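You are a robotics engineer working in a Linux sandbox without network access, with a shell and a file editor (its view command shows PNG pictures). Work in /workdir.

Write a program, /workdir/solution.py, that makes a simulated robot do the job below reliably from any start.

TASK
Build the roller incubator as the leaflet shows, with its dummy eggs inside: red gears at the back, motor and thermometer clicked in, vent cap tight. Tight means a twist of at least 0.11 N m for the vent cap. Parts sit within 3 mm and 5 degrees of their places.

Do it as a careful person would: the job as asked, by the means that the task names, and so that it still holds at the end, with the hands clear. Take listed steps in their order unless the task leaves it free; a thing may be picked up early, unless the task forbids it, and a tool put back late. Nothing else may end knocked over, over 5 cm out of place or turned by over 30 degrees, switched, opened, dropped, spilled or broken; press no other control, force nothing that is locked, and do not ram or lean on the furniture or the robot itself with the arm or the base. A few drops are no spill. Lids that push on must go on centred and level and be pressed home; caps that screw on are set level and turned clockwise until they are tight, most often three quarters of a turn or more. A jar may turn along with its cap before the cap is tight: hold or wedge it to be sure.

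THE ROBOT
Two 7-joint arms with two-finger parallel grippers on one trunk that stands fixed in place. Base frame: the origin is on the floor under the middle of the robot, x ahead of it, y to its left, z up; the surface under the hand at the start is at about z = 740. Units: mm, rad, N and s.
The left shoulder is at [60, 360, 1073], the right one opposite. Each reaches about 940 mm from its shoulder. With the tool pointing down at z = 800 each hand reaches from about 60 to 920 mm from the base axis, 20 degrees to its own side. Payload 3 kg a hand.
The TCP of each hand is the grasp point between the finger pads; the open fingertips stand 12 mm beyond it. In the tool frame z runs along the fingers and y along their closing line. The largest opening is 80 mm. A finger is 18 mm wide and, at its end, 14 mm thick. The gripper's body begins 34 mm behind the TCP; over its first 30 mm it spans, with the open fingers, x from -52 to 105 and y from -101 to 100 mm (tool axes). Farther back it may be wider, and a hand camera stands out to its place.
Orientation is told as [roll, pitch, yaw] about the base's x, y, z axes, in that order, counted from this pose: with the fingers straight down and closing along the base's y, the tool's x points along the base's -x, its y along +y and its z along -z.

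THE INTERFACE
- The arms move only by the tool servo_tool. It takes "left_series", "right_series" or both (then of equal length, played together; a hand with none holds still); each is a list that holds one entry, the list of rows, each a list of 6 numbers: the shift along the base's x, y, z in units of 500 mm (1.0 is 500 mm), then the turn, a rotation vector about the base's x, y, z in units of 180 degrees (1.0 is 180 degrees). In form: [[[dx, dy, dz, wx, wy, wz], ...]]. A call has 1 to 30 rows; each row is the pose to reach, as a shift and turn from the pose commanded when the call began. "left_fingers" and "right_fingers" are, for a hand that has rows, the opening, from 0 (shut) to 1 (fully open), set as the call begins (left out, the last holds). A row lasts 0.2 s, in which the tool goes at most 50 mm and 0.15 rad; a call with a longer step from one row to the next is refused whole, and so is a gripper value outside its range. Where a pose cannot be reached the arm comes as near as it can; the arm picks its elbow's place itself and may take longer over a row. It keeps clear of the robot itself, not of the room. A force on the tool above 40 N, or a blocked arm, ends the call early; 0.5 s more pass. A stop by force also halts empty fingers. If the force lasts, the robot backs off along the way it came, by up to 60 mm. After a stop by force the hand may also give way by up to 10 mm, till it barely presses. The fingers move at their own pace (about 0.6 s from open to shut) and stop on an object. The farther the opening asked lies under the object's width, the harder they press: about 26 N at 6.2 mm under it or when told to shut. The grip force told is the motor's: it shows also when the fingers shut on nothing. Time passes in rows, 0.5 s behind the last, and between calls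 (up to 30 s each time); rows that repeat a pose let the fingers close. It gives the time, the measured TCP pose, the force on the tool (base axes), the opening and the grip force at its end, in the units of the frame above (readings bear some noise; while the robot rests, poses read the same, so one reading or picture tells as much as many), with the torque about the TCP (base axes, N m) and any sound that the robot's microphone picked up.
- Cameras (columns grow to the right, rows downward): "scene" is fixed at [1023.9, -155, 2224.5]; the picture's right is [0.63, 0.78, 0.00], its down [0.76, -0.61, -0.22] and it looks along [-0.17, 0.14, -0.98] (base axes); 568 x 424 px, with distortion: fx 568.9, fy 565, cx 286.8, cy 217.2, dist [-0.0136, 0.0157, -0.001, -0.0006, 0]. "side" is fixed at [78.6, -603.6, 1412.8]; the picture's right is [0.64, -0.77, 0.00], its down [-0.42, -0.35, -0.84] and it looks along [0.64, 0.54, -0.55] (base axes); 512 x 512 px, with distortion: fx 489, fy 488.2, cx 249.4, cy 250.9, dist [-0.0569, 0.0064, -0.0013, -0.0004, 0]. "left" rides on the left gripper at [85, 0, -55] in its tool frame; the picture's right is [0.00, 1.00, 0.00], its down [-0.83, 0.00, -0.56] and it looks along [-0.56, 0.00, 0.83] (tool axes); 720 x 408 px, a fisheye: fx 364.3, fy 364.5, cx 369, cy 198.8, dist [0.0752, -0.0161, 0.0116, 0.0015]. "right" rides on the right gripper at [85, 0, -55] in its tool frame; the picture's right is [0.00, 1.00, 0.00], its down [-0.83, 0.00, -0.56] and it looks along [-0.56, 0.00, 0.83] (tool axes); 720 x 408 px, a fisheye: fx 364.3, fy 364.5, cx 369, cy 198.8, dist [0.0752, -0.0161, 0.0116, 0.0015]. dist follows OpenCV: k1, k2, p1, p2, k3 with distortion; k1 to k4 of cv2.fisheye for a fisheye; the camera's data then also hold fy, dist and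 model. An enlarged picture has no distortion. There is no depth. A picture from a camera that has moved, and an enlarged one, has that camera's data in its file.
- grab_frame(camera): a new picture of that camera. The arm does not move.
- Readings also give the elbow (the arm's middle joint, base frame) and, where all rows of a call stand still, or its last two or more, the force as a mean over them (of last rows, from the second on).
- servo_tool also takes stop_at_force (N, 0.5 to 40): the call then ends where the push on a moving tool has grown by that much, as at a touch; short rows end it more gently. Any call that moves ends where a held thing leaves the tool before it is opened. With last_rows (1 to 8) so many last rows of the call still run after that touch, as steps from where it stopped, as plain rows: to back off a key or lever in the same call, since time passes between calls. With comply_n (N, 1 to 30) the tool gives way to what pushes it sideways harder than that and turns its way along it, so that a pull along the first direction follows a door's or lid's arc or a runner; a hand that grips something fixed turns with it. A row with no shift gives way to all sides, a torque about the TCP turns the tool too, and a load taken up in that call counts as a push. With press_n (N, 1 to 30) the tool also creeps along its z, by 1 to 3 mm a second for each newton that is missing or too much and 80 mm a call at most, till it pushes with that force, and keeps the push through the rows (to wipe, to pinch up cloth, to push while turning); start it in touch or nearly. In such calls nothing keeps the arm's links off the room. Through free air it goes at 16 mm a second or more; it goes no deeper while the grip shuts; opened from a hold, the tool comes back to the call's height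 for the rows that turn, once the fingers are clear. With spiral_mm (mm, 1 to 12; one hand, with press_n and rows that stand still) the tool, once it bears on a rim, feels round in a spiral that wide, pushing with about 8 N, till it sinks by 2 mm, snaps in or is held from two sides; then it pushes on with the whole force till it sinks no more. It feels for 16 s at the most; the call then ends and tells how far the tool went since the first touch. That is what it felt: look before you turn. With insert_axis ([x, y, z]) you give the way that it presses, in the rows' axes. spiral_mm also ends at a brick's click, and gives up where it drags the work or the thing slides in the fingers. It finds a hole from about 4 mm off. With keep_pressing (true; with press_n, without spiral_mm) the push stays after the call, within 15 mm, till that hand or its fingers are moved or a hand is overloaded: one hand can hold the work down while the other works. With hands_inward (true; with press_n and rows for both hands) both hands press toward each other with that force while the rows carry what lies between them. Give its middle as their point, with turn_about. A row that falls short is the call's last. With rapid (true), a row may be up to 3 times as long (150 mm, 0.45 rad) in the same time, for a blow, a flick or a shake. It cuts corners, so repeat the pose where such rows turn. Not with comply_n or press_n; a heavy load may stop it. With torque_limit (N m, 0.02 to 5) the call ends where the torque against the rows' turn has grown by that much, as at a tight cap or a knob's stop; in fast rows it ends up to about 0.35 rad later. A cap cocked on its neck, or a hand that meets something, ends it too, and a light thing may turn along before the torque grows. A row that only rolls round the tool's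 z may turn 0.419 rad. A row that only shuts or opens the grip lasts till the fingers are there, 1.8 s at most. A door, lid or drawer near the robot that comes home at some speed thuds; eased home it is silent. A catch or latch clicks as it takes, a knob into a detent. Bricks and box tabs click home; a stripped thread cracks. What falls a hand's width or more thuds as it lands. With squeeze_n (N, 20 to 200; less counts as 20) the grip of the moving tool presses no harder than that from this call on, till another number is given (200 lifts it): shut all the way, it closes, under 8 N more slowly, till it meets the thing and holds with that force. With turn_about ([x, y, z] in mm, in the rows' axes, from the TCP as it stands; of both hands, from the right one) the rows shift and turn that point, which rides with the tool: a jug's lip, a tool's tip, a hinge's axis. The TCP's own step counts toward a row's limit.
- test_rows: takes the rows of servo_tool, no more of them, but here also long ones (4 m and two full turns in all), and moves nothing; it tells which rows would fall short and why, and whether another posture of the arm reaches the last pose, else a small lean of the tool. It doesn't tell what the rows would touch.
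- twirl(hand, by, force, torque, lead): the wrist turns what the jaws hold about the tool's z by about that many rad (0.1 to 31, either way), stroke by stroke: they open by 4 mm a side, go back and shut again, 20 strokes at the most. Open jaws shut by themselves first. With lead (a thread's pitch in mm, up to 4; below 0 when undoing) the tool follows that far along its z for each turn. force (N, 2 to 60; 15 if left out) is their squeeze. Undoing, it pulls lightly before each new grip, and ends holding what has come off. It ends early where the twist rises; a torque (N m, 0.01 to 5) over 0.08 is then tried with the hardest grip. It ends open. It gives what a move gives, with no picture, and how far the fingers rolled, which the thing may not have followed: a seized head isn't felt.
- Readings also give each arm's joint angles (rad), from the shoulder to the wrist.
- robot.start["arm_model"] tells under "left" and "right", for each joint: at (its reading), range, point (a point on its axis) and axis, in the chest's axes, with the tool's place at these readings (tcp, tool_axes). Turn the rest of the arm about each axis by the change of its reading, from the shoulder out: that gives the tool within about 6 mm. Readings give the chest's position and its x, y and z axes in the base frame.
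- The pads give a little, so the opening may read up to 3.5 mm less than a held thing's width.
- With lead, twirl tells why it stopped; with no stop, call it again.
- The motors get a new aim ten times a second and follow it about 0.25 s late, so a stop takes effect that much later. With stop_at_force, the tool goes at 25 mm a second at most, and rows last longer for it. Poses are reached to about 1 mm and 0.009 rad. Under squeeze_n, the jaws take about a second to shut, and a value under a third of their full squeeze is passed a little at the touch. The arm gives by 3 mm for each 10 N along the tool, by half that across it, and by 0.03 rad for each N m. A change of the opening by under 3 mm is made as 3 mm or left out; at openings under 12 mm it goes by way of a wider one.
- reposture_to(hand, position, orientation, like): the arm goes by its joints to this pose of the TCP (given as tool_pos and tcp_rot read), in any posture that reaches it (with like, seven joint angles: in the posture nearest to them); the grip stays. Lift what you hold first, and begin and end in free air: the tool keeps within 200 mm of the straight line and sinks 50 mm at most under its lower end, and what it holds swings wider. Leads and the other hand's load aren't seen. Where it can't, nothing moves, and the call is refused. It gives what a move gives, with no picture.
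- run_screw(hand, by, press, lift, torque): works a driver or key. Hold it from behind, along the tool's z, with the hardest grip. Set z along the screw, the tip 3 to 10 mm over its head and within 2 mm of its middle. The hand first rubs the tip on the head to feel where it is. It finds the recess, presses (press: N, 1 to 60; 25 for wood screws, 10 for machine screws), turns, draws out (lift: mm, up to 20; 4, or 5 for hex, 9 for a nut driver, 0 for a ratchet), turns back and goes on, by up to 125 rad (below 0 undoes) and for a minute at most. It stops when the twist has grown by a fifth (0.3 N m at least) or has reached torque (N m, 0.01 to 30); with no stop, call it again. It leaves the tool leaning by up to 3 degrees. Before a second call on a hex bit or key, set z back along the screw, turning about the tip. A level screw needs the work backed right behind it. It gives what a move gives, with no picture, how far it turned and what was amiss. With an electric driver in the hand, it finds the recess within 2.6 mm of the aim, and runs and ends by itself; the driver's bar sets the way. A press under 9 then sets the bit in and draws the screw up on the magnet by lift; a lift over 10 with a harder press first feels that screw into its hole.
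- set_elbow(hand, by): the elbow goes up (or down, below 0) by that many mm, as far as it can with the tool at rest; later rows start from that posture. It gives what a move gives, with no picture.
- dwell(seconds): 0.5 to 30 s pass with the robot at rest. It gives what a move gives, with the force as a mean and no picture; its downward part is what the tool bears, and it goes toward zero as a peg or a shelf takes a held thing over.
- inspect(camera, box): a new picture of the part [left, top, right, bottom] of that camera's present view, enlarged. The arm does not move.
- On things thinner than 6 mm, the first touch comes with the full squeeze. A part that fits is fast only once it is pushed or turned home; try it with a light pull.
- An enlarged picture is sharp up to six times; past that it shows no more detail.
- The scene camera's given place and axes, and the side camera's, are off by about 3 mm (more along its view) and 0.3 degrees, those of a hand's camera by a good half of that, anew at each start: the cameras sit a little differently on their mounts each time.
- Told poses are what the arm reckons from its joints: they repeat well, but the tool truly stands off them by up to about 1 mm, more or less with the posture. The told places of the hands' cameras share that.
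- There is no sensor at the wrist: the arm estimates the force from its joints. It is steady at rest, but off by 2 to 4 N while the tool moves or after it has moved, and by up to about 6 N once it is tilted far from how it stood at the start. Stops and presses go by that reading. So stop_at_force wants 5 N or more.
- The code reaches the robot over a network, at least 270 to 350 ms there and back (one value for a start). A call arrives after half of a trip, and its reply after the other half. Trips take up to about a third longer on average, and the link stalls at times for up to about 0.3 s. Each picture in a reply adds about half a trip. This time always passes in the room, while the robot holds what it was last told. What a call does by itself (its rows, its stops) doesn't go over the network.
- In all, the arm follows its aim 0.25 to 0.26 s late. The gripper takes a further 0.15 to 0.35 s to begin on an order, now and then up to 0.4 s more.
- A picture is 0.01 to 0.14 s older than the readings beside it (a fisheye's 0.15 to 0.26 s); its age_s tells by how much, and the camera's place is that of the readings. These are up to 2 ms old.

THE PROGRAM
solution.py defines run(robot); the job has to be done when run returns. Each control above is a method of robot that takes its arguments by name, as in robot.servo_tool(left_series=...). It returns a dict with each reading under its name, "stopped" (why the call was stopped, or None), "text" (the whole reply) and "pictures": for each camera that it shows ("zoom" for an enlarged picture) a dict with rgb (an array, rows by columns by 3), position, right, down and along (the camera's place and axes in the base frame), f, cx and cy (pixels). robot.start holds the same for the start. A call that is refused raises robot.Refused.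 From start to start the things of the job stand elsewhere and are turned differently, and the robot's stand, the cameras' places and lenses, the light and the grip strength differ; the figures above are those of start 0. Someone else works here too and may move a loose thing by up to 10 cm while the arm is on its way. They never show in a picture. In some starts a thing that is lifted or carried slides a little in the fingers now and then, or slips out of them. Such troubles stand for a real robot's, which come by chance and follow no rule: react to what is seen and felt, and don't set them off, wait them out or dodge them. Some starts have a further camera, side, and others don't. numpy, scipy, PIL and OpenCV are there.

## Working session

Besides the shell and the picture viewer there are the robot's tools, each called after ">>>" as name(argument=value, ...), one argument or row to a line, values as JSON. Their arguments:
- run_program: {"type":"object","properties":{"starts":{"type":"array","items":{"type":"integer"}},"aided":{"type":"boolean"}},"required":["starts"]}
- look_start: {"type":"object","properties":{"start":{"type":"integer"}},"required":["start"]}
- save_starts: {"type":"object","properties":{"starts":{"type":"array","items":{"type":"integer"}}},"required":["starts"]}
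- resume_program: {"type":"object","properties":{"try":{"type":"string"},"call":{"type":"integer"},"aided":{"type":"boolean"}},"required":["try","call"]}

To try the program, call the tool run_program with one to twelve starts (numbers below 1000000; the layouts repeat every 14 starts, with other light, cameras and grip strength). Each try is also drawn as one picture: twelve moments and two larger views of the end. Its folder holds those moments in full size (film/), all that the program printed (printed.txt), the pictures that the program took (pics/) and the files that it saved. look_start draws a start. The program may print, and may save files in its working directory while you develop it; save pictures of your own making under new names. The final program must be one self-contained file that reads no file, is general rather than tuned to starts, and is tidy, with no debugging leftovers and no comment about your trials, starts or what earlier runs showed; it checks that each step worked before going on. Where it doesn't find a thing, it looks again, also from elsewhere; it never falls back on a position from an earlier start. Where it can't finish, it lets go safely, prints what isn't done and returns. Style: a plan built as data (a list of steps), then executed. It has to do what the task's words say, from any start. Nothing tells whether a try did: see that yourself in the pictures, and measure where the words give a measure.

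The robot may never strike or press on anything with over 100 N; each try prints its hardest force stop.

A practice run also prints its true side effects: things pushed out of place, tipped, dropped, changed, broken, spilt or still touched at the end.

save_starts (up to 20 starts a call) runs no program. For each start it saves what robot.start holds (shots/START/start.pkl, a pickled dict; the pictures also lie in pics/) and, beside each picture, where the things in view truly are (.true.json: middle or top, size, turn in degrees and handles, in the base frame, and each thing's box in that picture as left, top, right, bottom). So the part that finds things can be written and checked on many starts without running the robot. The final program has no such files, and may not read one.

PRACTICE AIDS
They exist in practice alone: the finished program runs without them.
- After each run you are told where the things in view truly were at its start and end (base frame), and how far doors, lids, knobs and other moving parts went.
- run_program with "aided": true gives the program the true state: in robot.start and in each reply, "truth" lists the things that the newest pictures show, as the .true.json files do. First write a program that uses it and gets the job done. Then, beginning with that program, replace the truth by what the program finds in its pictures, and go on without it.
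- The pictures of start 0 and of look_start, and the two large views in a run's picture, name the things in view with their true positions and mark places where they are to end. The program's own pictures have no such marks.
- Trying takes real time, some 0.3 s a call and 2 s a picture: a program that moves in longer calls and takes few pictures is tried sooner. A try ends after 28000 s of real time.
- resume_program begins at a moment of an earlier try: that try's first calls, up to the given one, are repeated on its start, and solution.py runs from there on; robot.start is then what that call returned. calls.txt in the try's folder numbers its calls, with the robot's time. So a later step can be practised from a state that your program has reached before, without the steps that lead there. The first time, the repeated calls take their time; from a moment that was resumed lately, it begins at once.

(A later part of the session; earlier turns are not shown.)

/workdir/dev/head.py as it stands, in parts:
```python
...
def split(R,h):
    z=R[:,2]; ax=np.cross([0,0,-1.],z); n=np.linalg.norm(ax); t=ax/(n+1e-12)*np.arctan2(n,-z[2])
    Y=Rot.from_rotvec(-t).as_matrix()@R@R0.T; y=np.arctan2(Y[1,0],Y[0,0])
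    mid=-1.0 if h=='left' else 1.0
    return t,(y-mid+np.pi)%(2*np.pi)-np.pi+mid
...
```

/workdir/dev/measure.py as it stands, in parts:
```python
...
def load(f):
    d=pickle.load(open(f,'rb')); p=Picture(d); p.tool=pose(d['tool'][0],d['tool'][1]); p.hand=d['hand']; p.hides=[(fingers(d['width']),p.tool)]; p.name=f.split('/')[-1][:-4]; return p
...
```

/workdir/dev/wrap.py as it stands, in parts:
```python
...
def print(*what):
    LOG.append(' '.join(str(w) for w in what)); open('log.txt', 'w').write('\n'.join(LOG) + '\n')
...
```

View /tmp/s.png

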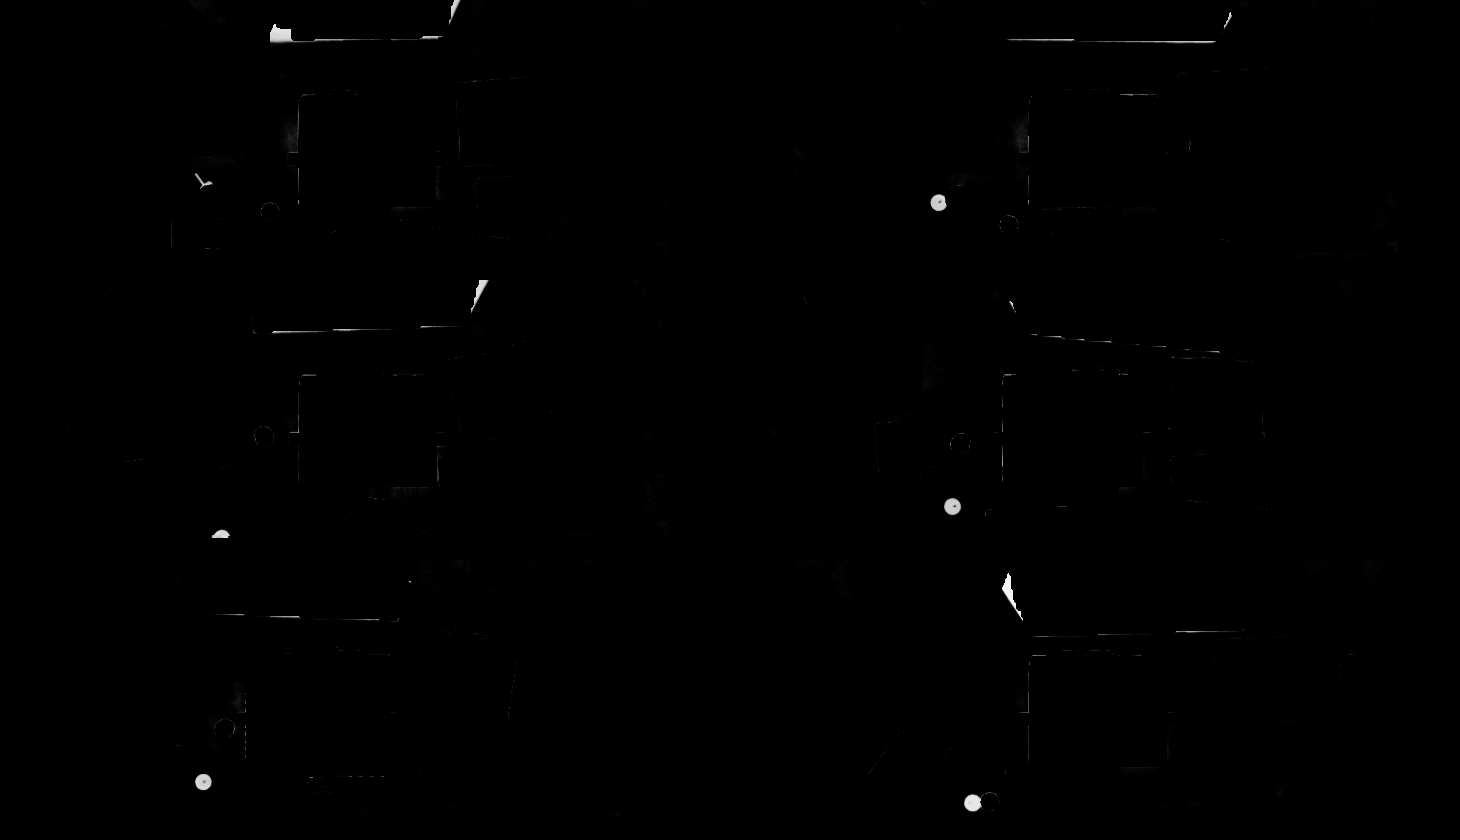

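```bash
cd /workdir; export OMP_NUM_THREADS=1 OPENBLAS_NUM_THREADS=1; cat > dev/moved.py <<'E'
import pickle,glob,sys,re,numpy as np
for run in sys.argv[1:]:
  for d in sorted(glob.glob(f'/workdir/runs/{run}*')):
    try: L=pickle.load(open(d+'/looks.pkl','rb'))
    except Exception: continue
    mv=[(int(l.split()[0]),' '.join(l.split()[2:5])) for l in open(d+'/log.txt') if re.match(r'\s*\d+ (move|early) ',l)]
    last={}; 
    for n,v in L.items():
        T=v.get('truth') or []
        for o in T:
            nm=o['name']; c=np.array(o['centre'],float)
            if sum(q['name']==nm for q in T)>1 or any(k in nm for k in('egg r','dummy','bar')) and 'rack' not in nm:
                if 'bar' not in nm: continue
                seen=last.setdefault('bars',[]); 
                if n<25: seen.append(c); continue
                if min(np.linalg.norm(c-s) for s in seen)>12 and c[2]<750 and not any('bar' in m[1] and m[0]<=n for m in mv): print(d.split('/')[-1],'bar seen at',c,n); seen.append(c)
                continue
            if nm in last and np.linalg.norm(c-last[nm][1])>8 and abs(c[2]-last[nm][1][2])<3:
                during=[m for m in mv if m[0]<=n]; k=max(0,sum(m[0]<=last[nm][0] for m in mv)-1)
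                st=[t for t in v['state']['things'] if t[0].split()[-1]==nm.split()[-1]]
                if st and np.linalg.norm(st[0][1][:2,3]-c[:2])>30: print(d.split('/')[-1],nm,last[nm][1],'->',c,'between',last[nm][0],n,during[k:])
            last[nm]=(n,c)
E
python3 dev/moved.py 013 014 015
```

```text
Traceback (most recent call last):
  File "/workdir/dev/moved.py", line 6, in <module>
    mv=[(int(l.split()[0]),' '.join(l.split()[2:5])) for l in open(d+'/log.txt') if re.match(r'\s*\d+ (move|early) ',l)]
                                                              ~~~~^^^^^^^^^^^^^^
FileNotFoundError: [Errno 2] No such file or directory: '/workdir/runs/013_start12/log.txt'
```

```bash
cd /workdir; export OMP_NUM_THREADS=1 OPENBLAS_NUM_THREADS=1; python3 dev/moved.py 014 015; grep -H " find " runs/014*/log.txt runs/015*/log.txt | cut -c1-130
```

```text
014_start9 wick pot [ 702. -491.  763.] -> [ 647. -445.  763.] between 34 37 [(23, 'keeper bar DRAG')]
015_start6 incubator cover [933. 382. 797.] -> [1021.  336.  797.] between 194 199 [(191, 'incubator cover l30>30')]
runs/014_start3/log.txt: 309 find incubator cover 0.65 [952.9 483.9 740. ] [-0.  0.  1.]
runs/014_start7/log.txt: 301 find incubator cover 0.62 [928.6 505.6 740. ] [0. 0. 1.]
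runs/014_start7/log.txt: 366 find incubator cover 0.61 [930.1 505.6 740. ] [0. 0. 1.]
runs/014_start8/log.txt: 111 find turning motor 0.73 [ 585.4 -151.2  757. ] [ 1.  -0.2 -0. ]
runs/014_start8/log.txt: 127 find turning motor 0.7 [ 585.1 -152.5  757. ] [ 1.  -0.2  0. ]
runs/014_start8/log.txt: 143 find turning motor 0.72 [ 584.9 -153.   757. ] [ 1.  -0.2 -0. ]
runs/014_start8/log.txt: 159 find turning motor 0.74 [ 584.4 -154.8  757. ] [ 1.  -0.2 -0. ]
runs/014_start8/log.txt: 175 find turning motor 0.71 [ 584.4 -155.4  757. ] [ 1.  -0.2  0. ]
runs/014_start8/log.txt: 191 find turning motor 0.72 [ 584.1 -156.5  757. ] [ 1.  -0.2 -0. ]
runs/014_start8/log.txt: 207 find turning motor 0.73 [ 584.2 -157.   757. ] [ 1.  -0.2 -0. ]
runs/014_start8/log.txt: 223 find turning motor 0.72 [ 583.8 -157.8  757. ] [ 1.  -0.2 -0. ]
runs/014_start8/log.txt: 239 find turning motor 0.71 [ 583.3 -159.3  757. ] [ 1.  -0.2  0. ]
runs/014_start8/log.txt: 255 find turning motor 0.73 [ 583.3 -160.4  757. ] [ 1.  -0.2 -0. ]
runs/014_start8/log.txt: 271 find turning motor 0.7 [ 583.1 -160.7  757. ] [ 1.  -0.2 -0. ]
runs/014_start8/log.txt: 287 find turning motor 0.71 [ 582.6 -162.5  757. ] [ 1.  -0.2 -0. ]
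runs/014_start8/log.txt: 303 find turning motor 0.7 [ 582.2 -162.7  757. ] [ 1.  -0.2  0. ]
runs/014_start9/log.txt:  41 find wick pot 0.75 [ 647.7 -444.   740. ] [-0. -0.  1.]
runs/014_start9/log.txt: 324 find stem thermometer 0.68 [649.  387.2 754.4] [-0. -1. -0.]
runs/014_start9/log.txt: 593 find stem thermometer 0.83 [643.3 354.  753. ] [ 0.  0. -1.]
runs/015_start0/log.txt:  42 find keeper bar 0.83 [574.6 127.  746. ] [-0. -0.  1.]
runs/015_start12/log.txt: 225 find keeper bar 0.73 [577.7 142.8 746. ] [-0. -0.  1.]
runs/015_start12/log.txt: 363 find stem thermometer 0.67 [669.4 543.  756. ] [ 0.3 -1.  -0. ]
runs/015_start13/log.txt: 105 find turning motor 0.66 [807.3 -45.1 806.7] [-0.   0.2  1. ]
runs/015_start2/log.txt: 343 find stem thermometer 0.7 [670.  541.9 756. ] [ 0.3 -1.  -0. ]
runs/015_start6/log.txt: 205 find incubator cover 0.41 [1023.1  432.7  789.9] [ 0.3 -0.   0.9]
runs/015_start6/log.txt: 215 find incubator cover 0.0 [931.1 168.7 785. ] [ 0. -0.  1.]
runs/015_start6/log.txt: 220 find incubator cover 0.61 [1002.7  252.7  791.8] [ 0.3 -0.   1. ]
runs/015_start6/log.txt: 225 find incubator cover 0.51 [994.6 281.7 816.9] [0.5 0.1 0.9]
runs/015_start6/log.txt: 243 find incubator cover 0.81 [1020.4  336.3  785. ] [-0. -0.  1.]
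runs/015_start7/log.txt: 318 find stem thermometer 0.73 [669.4 505.2 756. ] [ 0.5 -0.8 -0. ]
runs/015_start7/log.txt: 353 find stem thermometer 0.78 [760.6   3.4 885. ] [0. 0. 1.]
runs/015_start8/log.txt:  40 find keeper bar 0.84 [639.6 135.5 746. ] [-0. -0.  1.]
```

```bash
cd /workdir; sed -n '/ 191 move/,/ 215 /p' runs/015_start6/log.txt | cut -c1-200; sed -n '188,202p' runs/015_start6/calls.txt | cut -c1-200; sed -n '/== -1/,/ 50 /p' runs/014_start9/log.txt | cut -c1-160 | head -20;  sed -n '/== -1/,/== 0/p' runs/015_start0/log.txt | cut -c1-160;  sed -n '/== -1/,/== 0/p' runs/015_start8/log.txt | cut -c1-160
```

```text
 191 move incubator cover l30>30 w70 [6] via [840. 540.]
 194   sees incubator cover 0.83 [ 0.3  0.4 -0. ] 0.0
Trying again, as the fingers met something on their way to the incubator cover.
 205   flat [(0.36, array([1006.,  470.,  740.])), (0.33, array([941., 344., 740.]))] askew [(0.47, array([1009.,  433.,  747.])), (0.46, array([979., 336., 750.]))]
 205 find incubator cover 0.41 [1023.1  432.7  789.9] [ 0.3 -0.   0.9]
 215   flat [(0.0, array([931., 169., 740.]))] askew [(0.0, array([931., 169., 740.]))]
188 432.0 s servo_tool
189 433.5 s servo_tool
190 435.2 s servo_tool
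191 435.5 s grab_frame
192 443.6 s servo_tool
193 444.9 s servo_tool
194 445.2 s grab_frame
195 446.5 s servo_tool
196 447.8 s servo_tool
197 449.9 s servo_tool
198 454.1 s servo_tool
199 454.5 s grab_frame
200 460.2 s servo_tool
201 461.5 s servo_tool
202 461.9 s grab_frame
== -1 call 23 t=58 real=188
  23 early keeper bar DRAG l0 [10. 39.]
  25   sees keeper bar 0.82 [-0.5 -0.7 -0. ] 0.0
  28   touch [ 1.  -1.   0.8] [-0.9  0.5  2.2]
  29   slid [10.4 38.6  0. ] [-1.2 -2.3  4.8]
  34   sees keeper bar 0.82 [ 0.2  0.1 -0. ] 0.0
== 0 call 34 t=106 real=259
  34 wick pot r0>0 w38 [3]
  37   sees wick pot 0.07 [-1.5 -5.2 -0. ] 0.0
  41 find wick pot 0.75 [ 647.7 -444.   740. ] [-0. -0.  1.]
  41 wick pot r0>0 w38 [3]
  43   sees wick pot 0.73 [ 0.1 -0.4 -0. ] 0.0
  47   grip False [ 0.3 -0.2 -0.1] 37.1 38 [-0.2 -0.1  1.7]
  52   in hand 132 0.51 [0. 0. 0.] 0.0
  52    TRUE-est [ 0.1 -0.3 -0.6] yaw 109.0 tilt 1
  52   site 0.5 [-0.1  0.1  0. ]
  54   set True [ 0.5 -0.1  0.2] [-0.1  0.3  1.4] 37.1
  59   left True 0.7 [-0.1 -0.3 -0.2] [-0.1  0.4  0. ]
  59    TRUE-est [ 0.  -0.1 -0.1] yaw 109.0 tilt 0
== 1 call 59 t=156 real=302
== -1 call 23 t=62 real=299
  23 early keeper bar DRAG r0 [-40.   0.]
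  26   sees keeper bar 0.79 [ 0.  -0.3 -0. ] 0.1
  29   touch [ 0.8  0.4 -0.3] [-0.1 -2.3  0.7]
  30   slid [-40.   0.   0.] [ 0.1 -0.4  3.3]
  35   sees keeper bar 0.27 [ 3.7 -2.3 -0. ] 0.0
  42 find keeper bar 0.83 [574.6 127.  746. ] [-0. -0.  1.]
  42    TRUE-est [-0.6 -1.   0. ] yaw -81.0 tilt 0
== 0 call 42 t=135 real=399
    h.survey() if k == -2 else h.fetch_early(PLAN) if k == -1 else h.fit(PLAN[k])
                                                                   ~~~~~^^^^^^^^^
  File "solution.py", line 1557, in fit
    thing, move = self.next_move([t for t in self.of(step.kind) if not t.done], self.goal(step), step.kind is CAP)
                  ~~~~~~~~~~~~~~^^^^^^^^^^^^^^^^^^^^^^^^^^^^^^^^^^^^^^^^^^^^^^^^^^^^^^^^^^^^^^^^^^^^^^^^^^^^^^^^^^
  File "solution.py", line 1538, in next_move
    raise Trouble(f"there is no way to bring the {things[0].kind.name}")
<run_path>.Trouble: there is no way to bring the stem thermometer

FAILED 13 313 Trouble('there is no way to bring the stem thermometer')
== -1 call 23 t=63 real=314
  23 early keeper bar DRAG l20 [ -5. -19.]
  25   sees keeper bar 0.81 [-0.1  0.5 -0. ] 0.0
  28   touch [ 1.2 -0.3 -0.2] [ 0.8 -1.2  0.4]
  29   slid [ -5.2 -19.3   0. ] [-0.4 -0.3  2.5]
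  34   sees keeper bar 0.29 [7.7 1.2 0. ] 10.2
  40 find keeper bar 0.84 [639.6 135.5 746. ] [-0. -0.  1.]
  40    TRUE-est [ 0.4 -0.5 -0. ] yaw 90.0 tilt 0
  40 early keeper bar DRAG l-10 [  -0. -100.]
  44   sees keeper bar 0.85 [-0.1 -0.4 -0. ] 0.1
  47   touch [0.4 0.2 0.3] [ 0.5 -0.7 -0.4]
  48   slid [  -0. -100.    0.] [0.  2.1 4.6]
  53   sees keeper bar 0.8 [ 0.4  0.6 -0. ] 0.0
  53 early incubator cover DRAG l40 [-20.   0.]
  56   sees incubator cover 0.85 [-0.9  0.4 -0. ] 0.1
  59   touch [ 0.1 -0.8  0.2] [ 1.5  0.1 -0.5]
  60   slid [-20.   0.   0.] [3.4 1.  4.2]
  65   sees incubator cover 0.84 [ 2.   0.6 -0. ] 0.0
== 0 call 65 t=191 real=446
```

```bash
cd /workdir; for s in 2 7 13 12; do echo "--- $s"; sed -n '/== 13 /,/ALL DONE/p' runs/015_start$s/log.txt | grep -v "TRUE-est\|sees\|grip \|site" | cut -c1-190; done; for s in 13 3; do echo "--- $s"; sed -n '/== 2 /,/== 3 /p' runs/015_start$s/log.txt | grep -v "sees\|grip \|site" | cut -c1-190; done
```

```text
--- 2
== 13 call 320 t=681 real=841
 320 move stem thermometer l-60>30 w5 [10] via [658. 546.]
 332   set [ 0.1 -0.3  0.1] [-0.8 -2.1  3.2] 4.1
 343   flat [(0.7, array([668., 548., 756.])), (0.56, array([672., 536., 756.]))] askew [(0.76, array([668., 548., 756.])), (0.61, array([672., 536., 755.]))]
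 343 find stem thermometer 0.7 [670.  541.9 756. ] [ 0.3 -1.  -0. ]
 343 move stem thermometer l-50>40 w32 [5]
 356   in hand 92 0.65 [-0.3  0.   0.2] 0.0
 358   set [ 0.3  0.3 15.9] [-1.2 -0.4 -2.3] 30.2
      #359 servo_tool: the left tool went since the first touch: [-0.9, 1.8, -10.9]
      #359 servo_tool: heard: snap
      #359 servo_tool stopped: stopped in row 3 (left hand): it sank and bears again, or is held from two sides [array([758.5, -45.4, 886.6]), array([ 480. , -399.9, 1100.4])]
 359   press [-0.4  1.4 -0. ] [-1.6 -1.4 -1. ] [-1.  -0.3  2.4]
 364   left 0.85 [-0.   2.2  0.1] [-0.3 -0.4  0. ]
== 14 call 364 t=793 real=965
 364 move vent cap l0>0 w32.5 [4]
 376   in hand 77 0.56 [0. 0. 0.] 4.0
 378   set [0.5 0.3 9.3] [-0.2 -1.  -0.3] 31.9
      #379 servo_tool: the left tool went since the first touch: [-2.1, 0.2, -2.3]
      #379 servo_tool stopped: stopped in row 3 (left hand): it sank and bears again, or is held from two sides [array([762.8, 137.5, 892.7]), array([ 480.1, -399.8, 1100.4])]
 379   felt [-1.5  0.5  6.6] [-0.3 -0.6 -0.5] [ 2.3 -1.2 -2.3]
 380   twirl [-2.3 -1.   3.1] [ 0.1 -0.1 -0.2] 12.008
      #381 twirl stopped: the twist at the wrist rose to the torque asked for [array([761.5, 136.5, 888.5]), array([ 480. , -399.8, 1100.5])]
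 381   twirl [-2.8 -0.5  2.4] [ 0.   0.1 -0. ] 6.493
 386   left 0.75 [-1.3  0.5 -0.1] [ 0. -0.  0.]
ALL DONE 388 930 1119
--- 7
== 13 call 294 t=661 real=811
 294 move stem thermometer l-60>30 w5 [11] via [657. 506.]
 307   set [-0.1  1.2  0.2] [-1.1  0.8 -0.4] 4.2
 318   flat [(0.73, array([666., 511., 756.])), (0.59, array([673., 500., 756.]))] askew [(0.77, array([666., 511., 756.])), (0.62, array([673., 500., 755.]))]
 318 find stem thermometer 0.73 [669.4 505.2 756. ] [ 0.5 -0.8 -0. ]
 318 move stem thermometer l-50>40 w32 [5]
 330   in hand 90 0.76 [0. 0. 0.] 0.0
 332   set [ 0.2  0.1 14.7] [-3.3  1.2 -4.2] 30.4
      #333 servo_tool: the left tool went since the first touch: [-3.3, 1.6, -11.3]
      #333 servo_tool: heard: snap
      #333 servo_tool stopped: stopped in row 3 (left hand): it sank and bears again, or is held from two sides [array([756.6,   2.9, 885.8]), array([ 480.1, -399.8, 1100. ])]
 333   press [-3.2  0.7 -1.4] [-0.6 -1.9 -0.5] [-2.7  1.8 -1.9]
 338   left 0.86 [-3.7  1.1 -0.1] [-0.2 -0.5  0. ]
 346   left 0.79 [-2.4  0.8 -0.7] [-0.2 -0.1  0. ]
Trying again, as the stem thermometer does not sit right.
 353 find stem thermometer 0.78 [760.6   3.4 885. ] [0. 0. 1.]
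 353 move stem thermometer l10>10 w32 [3]
 364   in hand 63 0.5 [0. 0. 0.] -8.0
 366   set [-0.6  0.2  5. ] [-2.   1.3 -2.6] 30.4
      #367 servo_tool: the left tool went since the first touch: [-1.5, -0.3, -5.0]
      #367 servo_tool stopped: stopped in row 3 (left hand): it sank and bears again, or is held from two sides [array([762.4,   2.1, 888.6]), array([ 480. , -399.8, 1100.1])]
 367   press [-1.7  0.1  0.1] [ 0.8 -1.3  0.3] [-2.2  0.6 -0.6]
      #368 servo_tool: the left tool went since the first touch: [1.2, -0.6, -0.1]
      #368 servo_tool stopped: stopped in row 3 (left hand): it sank and bears again, or is held from two sides [array([763.4,   1.5, 888.6]), array([ 479.9, -399.8, 1100.2])]
 368   press [-0.7 -0.5  0.1] [ 0.9 -1.5  0.7] [-2.1  2.   1.9]
 375   push [ 0.2  0.3 -0.4] [-9.4  4.5 21.5]
 380   left 0.76 [-1.  -0.2 -0.1] [ 0.2  0.5 -0.1]
== 14 call 380 t=873 real=1038
 380 move vent cap l0>0 w32.5 [4]
 390   in hand 77 0.53 [0. 0. 0.] 0.0
 392   set [-0.2  0.2  7. ] [-2.3 -0.5  0.5] 31.6
 393   twirl [-0.2  0.7  3.2] [-0.  -0.1 -0.1] 12.008
      #394 twirl stopped: the twist at the wrist rose to the torque asked for [array([762.7, 185.4, 886.5]), array([ 480.1, -399.8, 1099.8])]
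 394   twirl [-1.2 -0.1  1. ] [-0.  -0.1 -0.3] 6.493
 399   left 0.76 [-0.1 -0.6 -0.1] [-0. -0.  0.]
ALL DONE 401 992 1174
--- 13
== 13 call 367 t=834 real=985
 367 move stem thermometer l-60>30 w5 [10] via [658. 546.]
 381   set [-0.5  0.5  0.3] [-2.1  0.9  2.5] 4.1
 386 move stem thermometer l-50>40 w32 [5]
 398   in hand 93 0.67 [-0.2  0.  -0.3] 0.0
 400   set [ 0.5  0.  15.8] [-1.7  1.6 -1.6] 30.4
      #401 servo_tool: the left tool went since the first touch: [-0.2, 0.0, -14.1]
      #401 servo_tool: heard: snap
      #401 servo_tool stopped: stopped in row 3 (left hand): it sank and bears again, or is held from two sides [array([758.7, -47.6, 886. ]), array([ 480.2, -399.4, 1100. ])]
 401   press [ 0.3  0.  -0.3] [-0.1 -2.1 -0.1] [-3.5  1.5  2.9]
 406   left 0.83 [-0.3  1.9 -0.1] [-0.1 -0.1  0. ]
== 14 call 406 t=915 real=1068
 406 move vent cap l0>0 w32.5 [3]
 416   in hand 76 0.55 [-0.   0.   0.3] 0.0
 418   set [0.3 0.3 6.6] [ 0.6 -0.6  2. ] 31.8
 419   twirl [-0.3 -0.7  1.7] [-0.1  0.2  0.1] 12.008
      #420 twirl stopped: the twist at the wrist rose to the torque asked for [array([763.2, 136.4, 885.4]), array([ 480.2, -399.4, 1099.9])]
 420   twirl [ 0.3 -1.5 -0.4] [-0.2  0.2 -0. ] 6.493
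 425   left 0.76 [ 1.1  1.9 -0.2] [ 0.1 -0.1 -0. ]
ALL DONE 427 1036 1200
--- 12
== 13 call 338 t=735 real=892
 338 move stem thermometer l-60>30 w5 [10] via [658. 546.]
 351   set [0.1 0.2 0.5] [-1.2 -0.7  0.1] 4.3
 363   flat [(0.67, array([667., 549., 756.])), (0.55, array([671., 537., 756.]))] askew [(0.69, array([667., 550., 756.])), (0.58, array([671., 537., 755.]))]
 363 find stem thermometer 0.67 [669.4 543.  756. ] [ 0.3 -1.  -0. ]
 363 move stem thermometer l-50>40 w32 [5]
 376   in hand 77 0.64 [0.2 0.  0.3] 0.0
 378   set [ 0.7 -0.5 14.5] [-2.5 -0.6 -2.5] 30.5
      #379 servo_tool: the left tool went since the first touch: [0.6, 0.8, -3.0]
 379   press [0.8 0.2 7.2] [-0.1 -0.2 -1.8] [-8.9  0.6  9. ]
      #380 servo_tool: the left tool went since the first touch: [-1.2, 0.5, -9.3]
      #380 servo_tool: heard: snap
      #380 servo_tool stopped: stopped in row 3 (left hand): it sank and bears again, or is held from two sides [array([758.8, -46.1, 885.1]), array([ 479.8, -399.2, 1099.5])]
 380   press [-0.2  0.5 -2.1] [-1.6 -2.2 -4.1] [-2.8  1.1  2.2]
 385   left 0.84 [-0.2  1.  -0. ] [-0.3 -0.3  0. ]
== 14 call 385 t=872 real=1053
 385 move vent cap l-15>-15 w32.5 [8] via [660. 440.]
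 396   in hand 79 0.63 [0. 0. 0.] 0.0
 398   set [ 0.4  0.1 -0.1] [0.7 0.1 1.2] 32.0
 403 move vent cap l0>0 w32.5 [3]
 414   in hand 70 0.62 [0. 0. 0.] 0.0
 416   set [ 0.3 -1.2  6.7] [ 0.8 -3.1  1. ] 32.2
 417   twirl [-1.8 -0.8  2.9] [ 0.1 -0.   0.1] 12.008
      #418 twirl stopped: the twist at the wrist rose to the torque asked for [array([762.2, 136.9, 886.5]), array([ 479.8, -399.2, 1099.2])]
 418   twirl [-1.7 -0.7  1. ] [0.1 0.2 0.1] 6.493
 423   left 0.76 [-0.2 -0.9 -0.1] [ 0.1 -0.  -0. ]
ALL DONE 425 1026 1205
--- 13
== 2 call 60 t=166 real=399
  60 move turning motor r-30>60 w44 [6]
  73   in hand 81 0.64 [-0.5  0.  -1.9] -14.4
  73    TRUE-est [ 1.2  2.1 -2.4] yaw -90.0 tilt 0
  75   set [ 0.7  0.6 10.5] [0.  1.5 0.8] 44.0
      #76 servo_tool: the right tool went since the first touch: [-0.6, 3.0, -1.5]
  76   felt [-0.6  2.6  9. ] [ 0.4 -1.  -1.8] [1.4 0.2 7.8]
      #77 servo_tool: the right tool went since the first touch: [0.6, 0.2, 0.5]
      #77 servo_tool stopped: stopped in row 3 (right hand): it sank and bears again, or is held from two sides [array([ 479.3,  400.2, 1099.8]), array([807.1, -53. , 815.6])]
  77   press [0.3 2.8 9.7] [ 0.2  0.4 -2.3] [-3.8 -0.5  4. ]
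      #78 servo_tool: the right tool went since the first touch: [-0.8, -0.1, -0.8]
      #78 servo_tool stopped: stopped in row 3 (right hand): it sank and bears again, or is held from two sides [array([ 479.7,  400.1, 1099.7]), array([806.4, -53. , 814.8])]
  78   press [-0.4  2.8  8.9] [ 0.1 -1.6 -1.9] [0.9 2.4 1.4]
  85   push [3.1 5.6 5.5] [-1.6  0.8  4.2]
  90   left 0.42 [-0.7  3.   0. ] [-0.3 -0.1 -1.3]
  90    TRUE-est [-0.7  3.3  6.1] yaw -92.0 tilt 14
  97   left 0.49 [-0.8  1.6  3.9] [-1.  -0.5 -4.3]
  97    TRUE-est [-0.7  3.3  6.1] yaw -92.0 tilt 14
Trying again, as the turning motor does not sit right.
 105   flat [(0.51, array([807., -41., 780.])), (0.34, array([ 921., -177.,  757.]))] askew [(0.72, array([808., -50., 786.])), (0.61, array([806., -40., 826.]))]
 105 find turning motor 0.66 [807.3 -45.1 806.7] [-0.   0.2  1. ]
 105    TRUE-est [-0.2  0.4  0.4] yaw -92.0 tilt 14
 105 move turning motor r22>35 w44 [5]
 115   in hand 76 0.51 [0. 0. 0.] 0.0
 115    TRUE-est [ 0.1 -0.   0.8] yaw -89.0 tilt 1
 117   set [0.8 0.4 7.8] [ 0.8  1.4 -0.4] 44.0
      #118 servo_tool: the right tool went since the first touch: [0.2, -0.2, -1.3]
      #118 servo_tool: heard: snap
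      #118 servo_tool stopped: stopped in row 3 (right hand): it sank and bears again, or is held from two sides [array([ 479.7,  400.1, 1099.7]), array([807.7, -58.3, 815.3])]
 118   press [ 1.  -0.  -0.9] [ 1.7 -0.6 -0.3] [1.1 3.7 0.9]
 123   left 0.76 [-0.6 -0.  -0.3] [ 0.4  0.2 -0.2]
 123    TRUE-est [0.3 0.3 0.1] yaw -90.0 tilt 0
== 3 call 123 t=351 real=563
--- 3
== 2 call 85 t=218 real=443
  85 move turning motor r20>20 w44 [10] via [ 650. -438.]
  96   in hand 105 0.7 [0. 0. 0.] 0.0
  96    TRUE-est [-0.7 -0.8  0.5] yaw -147.0 tilt 90
  98   set [ 1.  -0.  -0.3] [ 0.4 -2.4  0.7] 44.1
 103 move turning motor r-50>40 w44 [6]
 114   in hand 101 0.62 [0. 0. 0.] 0.0
 114    TRUE-est [-0.5 -0.2 -0.2] yaw -90.0 tilt 1
 116   set [0.4 0.3 1.1] [-1.2 -0.2  1.2] 44.1
      #117 servo_tool: the right tool went since the first touch: [-0.4, -0.3, -1.4]
      #117 servo_tool: heard: snap
      #117 servo_tool stopped: stopped in row 3 (right hand): it sank and bears again, or is held from two sides [array([ 480.1,  400.1, 1099.6]), array([808.2,  -9.6, 814.8])]
 117   press [ 0.2 -0.1 -0.5] [ 1.4 -0.   0.1] [-2.1  0.4  1.5]
 122   left 0.81 [-0.7  1.3 -0.1] [-0.1  0.1  1.2]
 122    TRUE-est [-0.2 -0.2  0.1] yaw -90.0 tilt 0
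== 3 call 122 t=292 real=506
```

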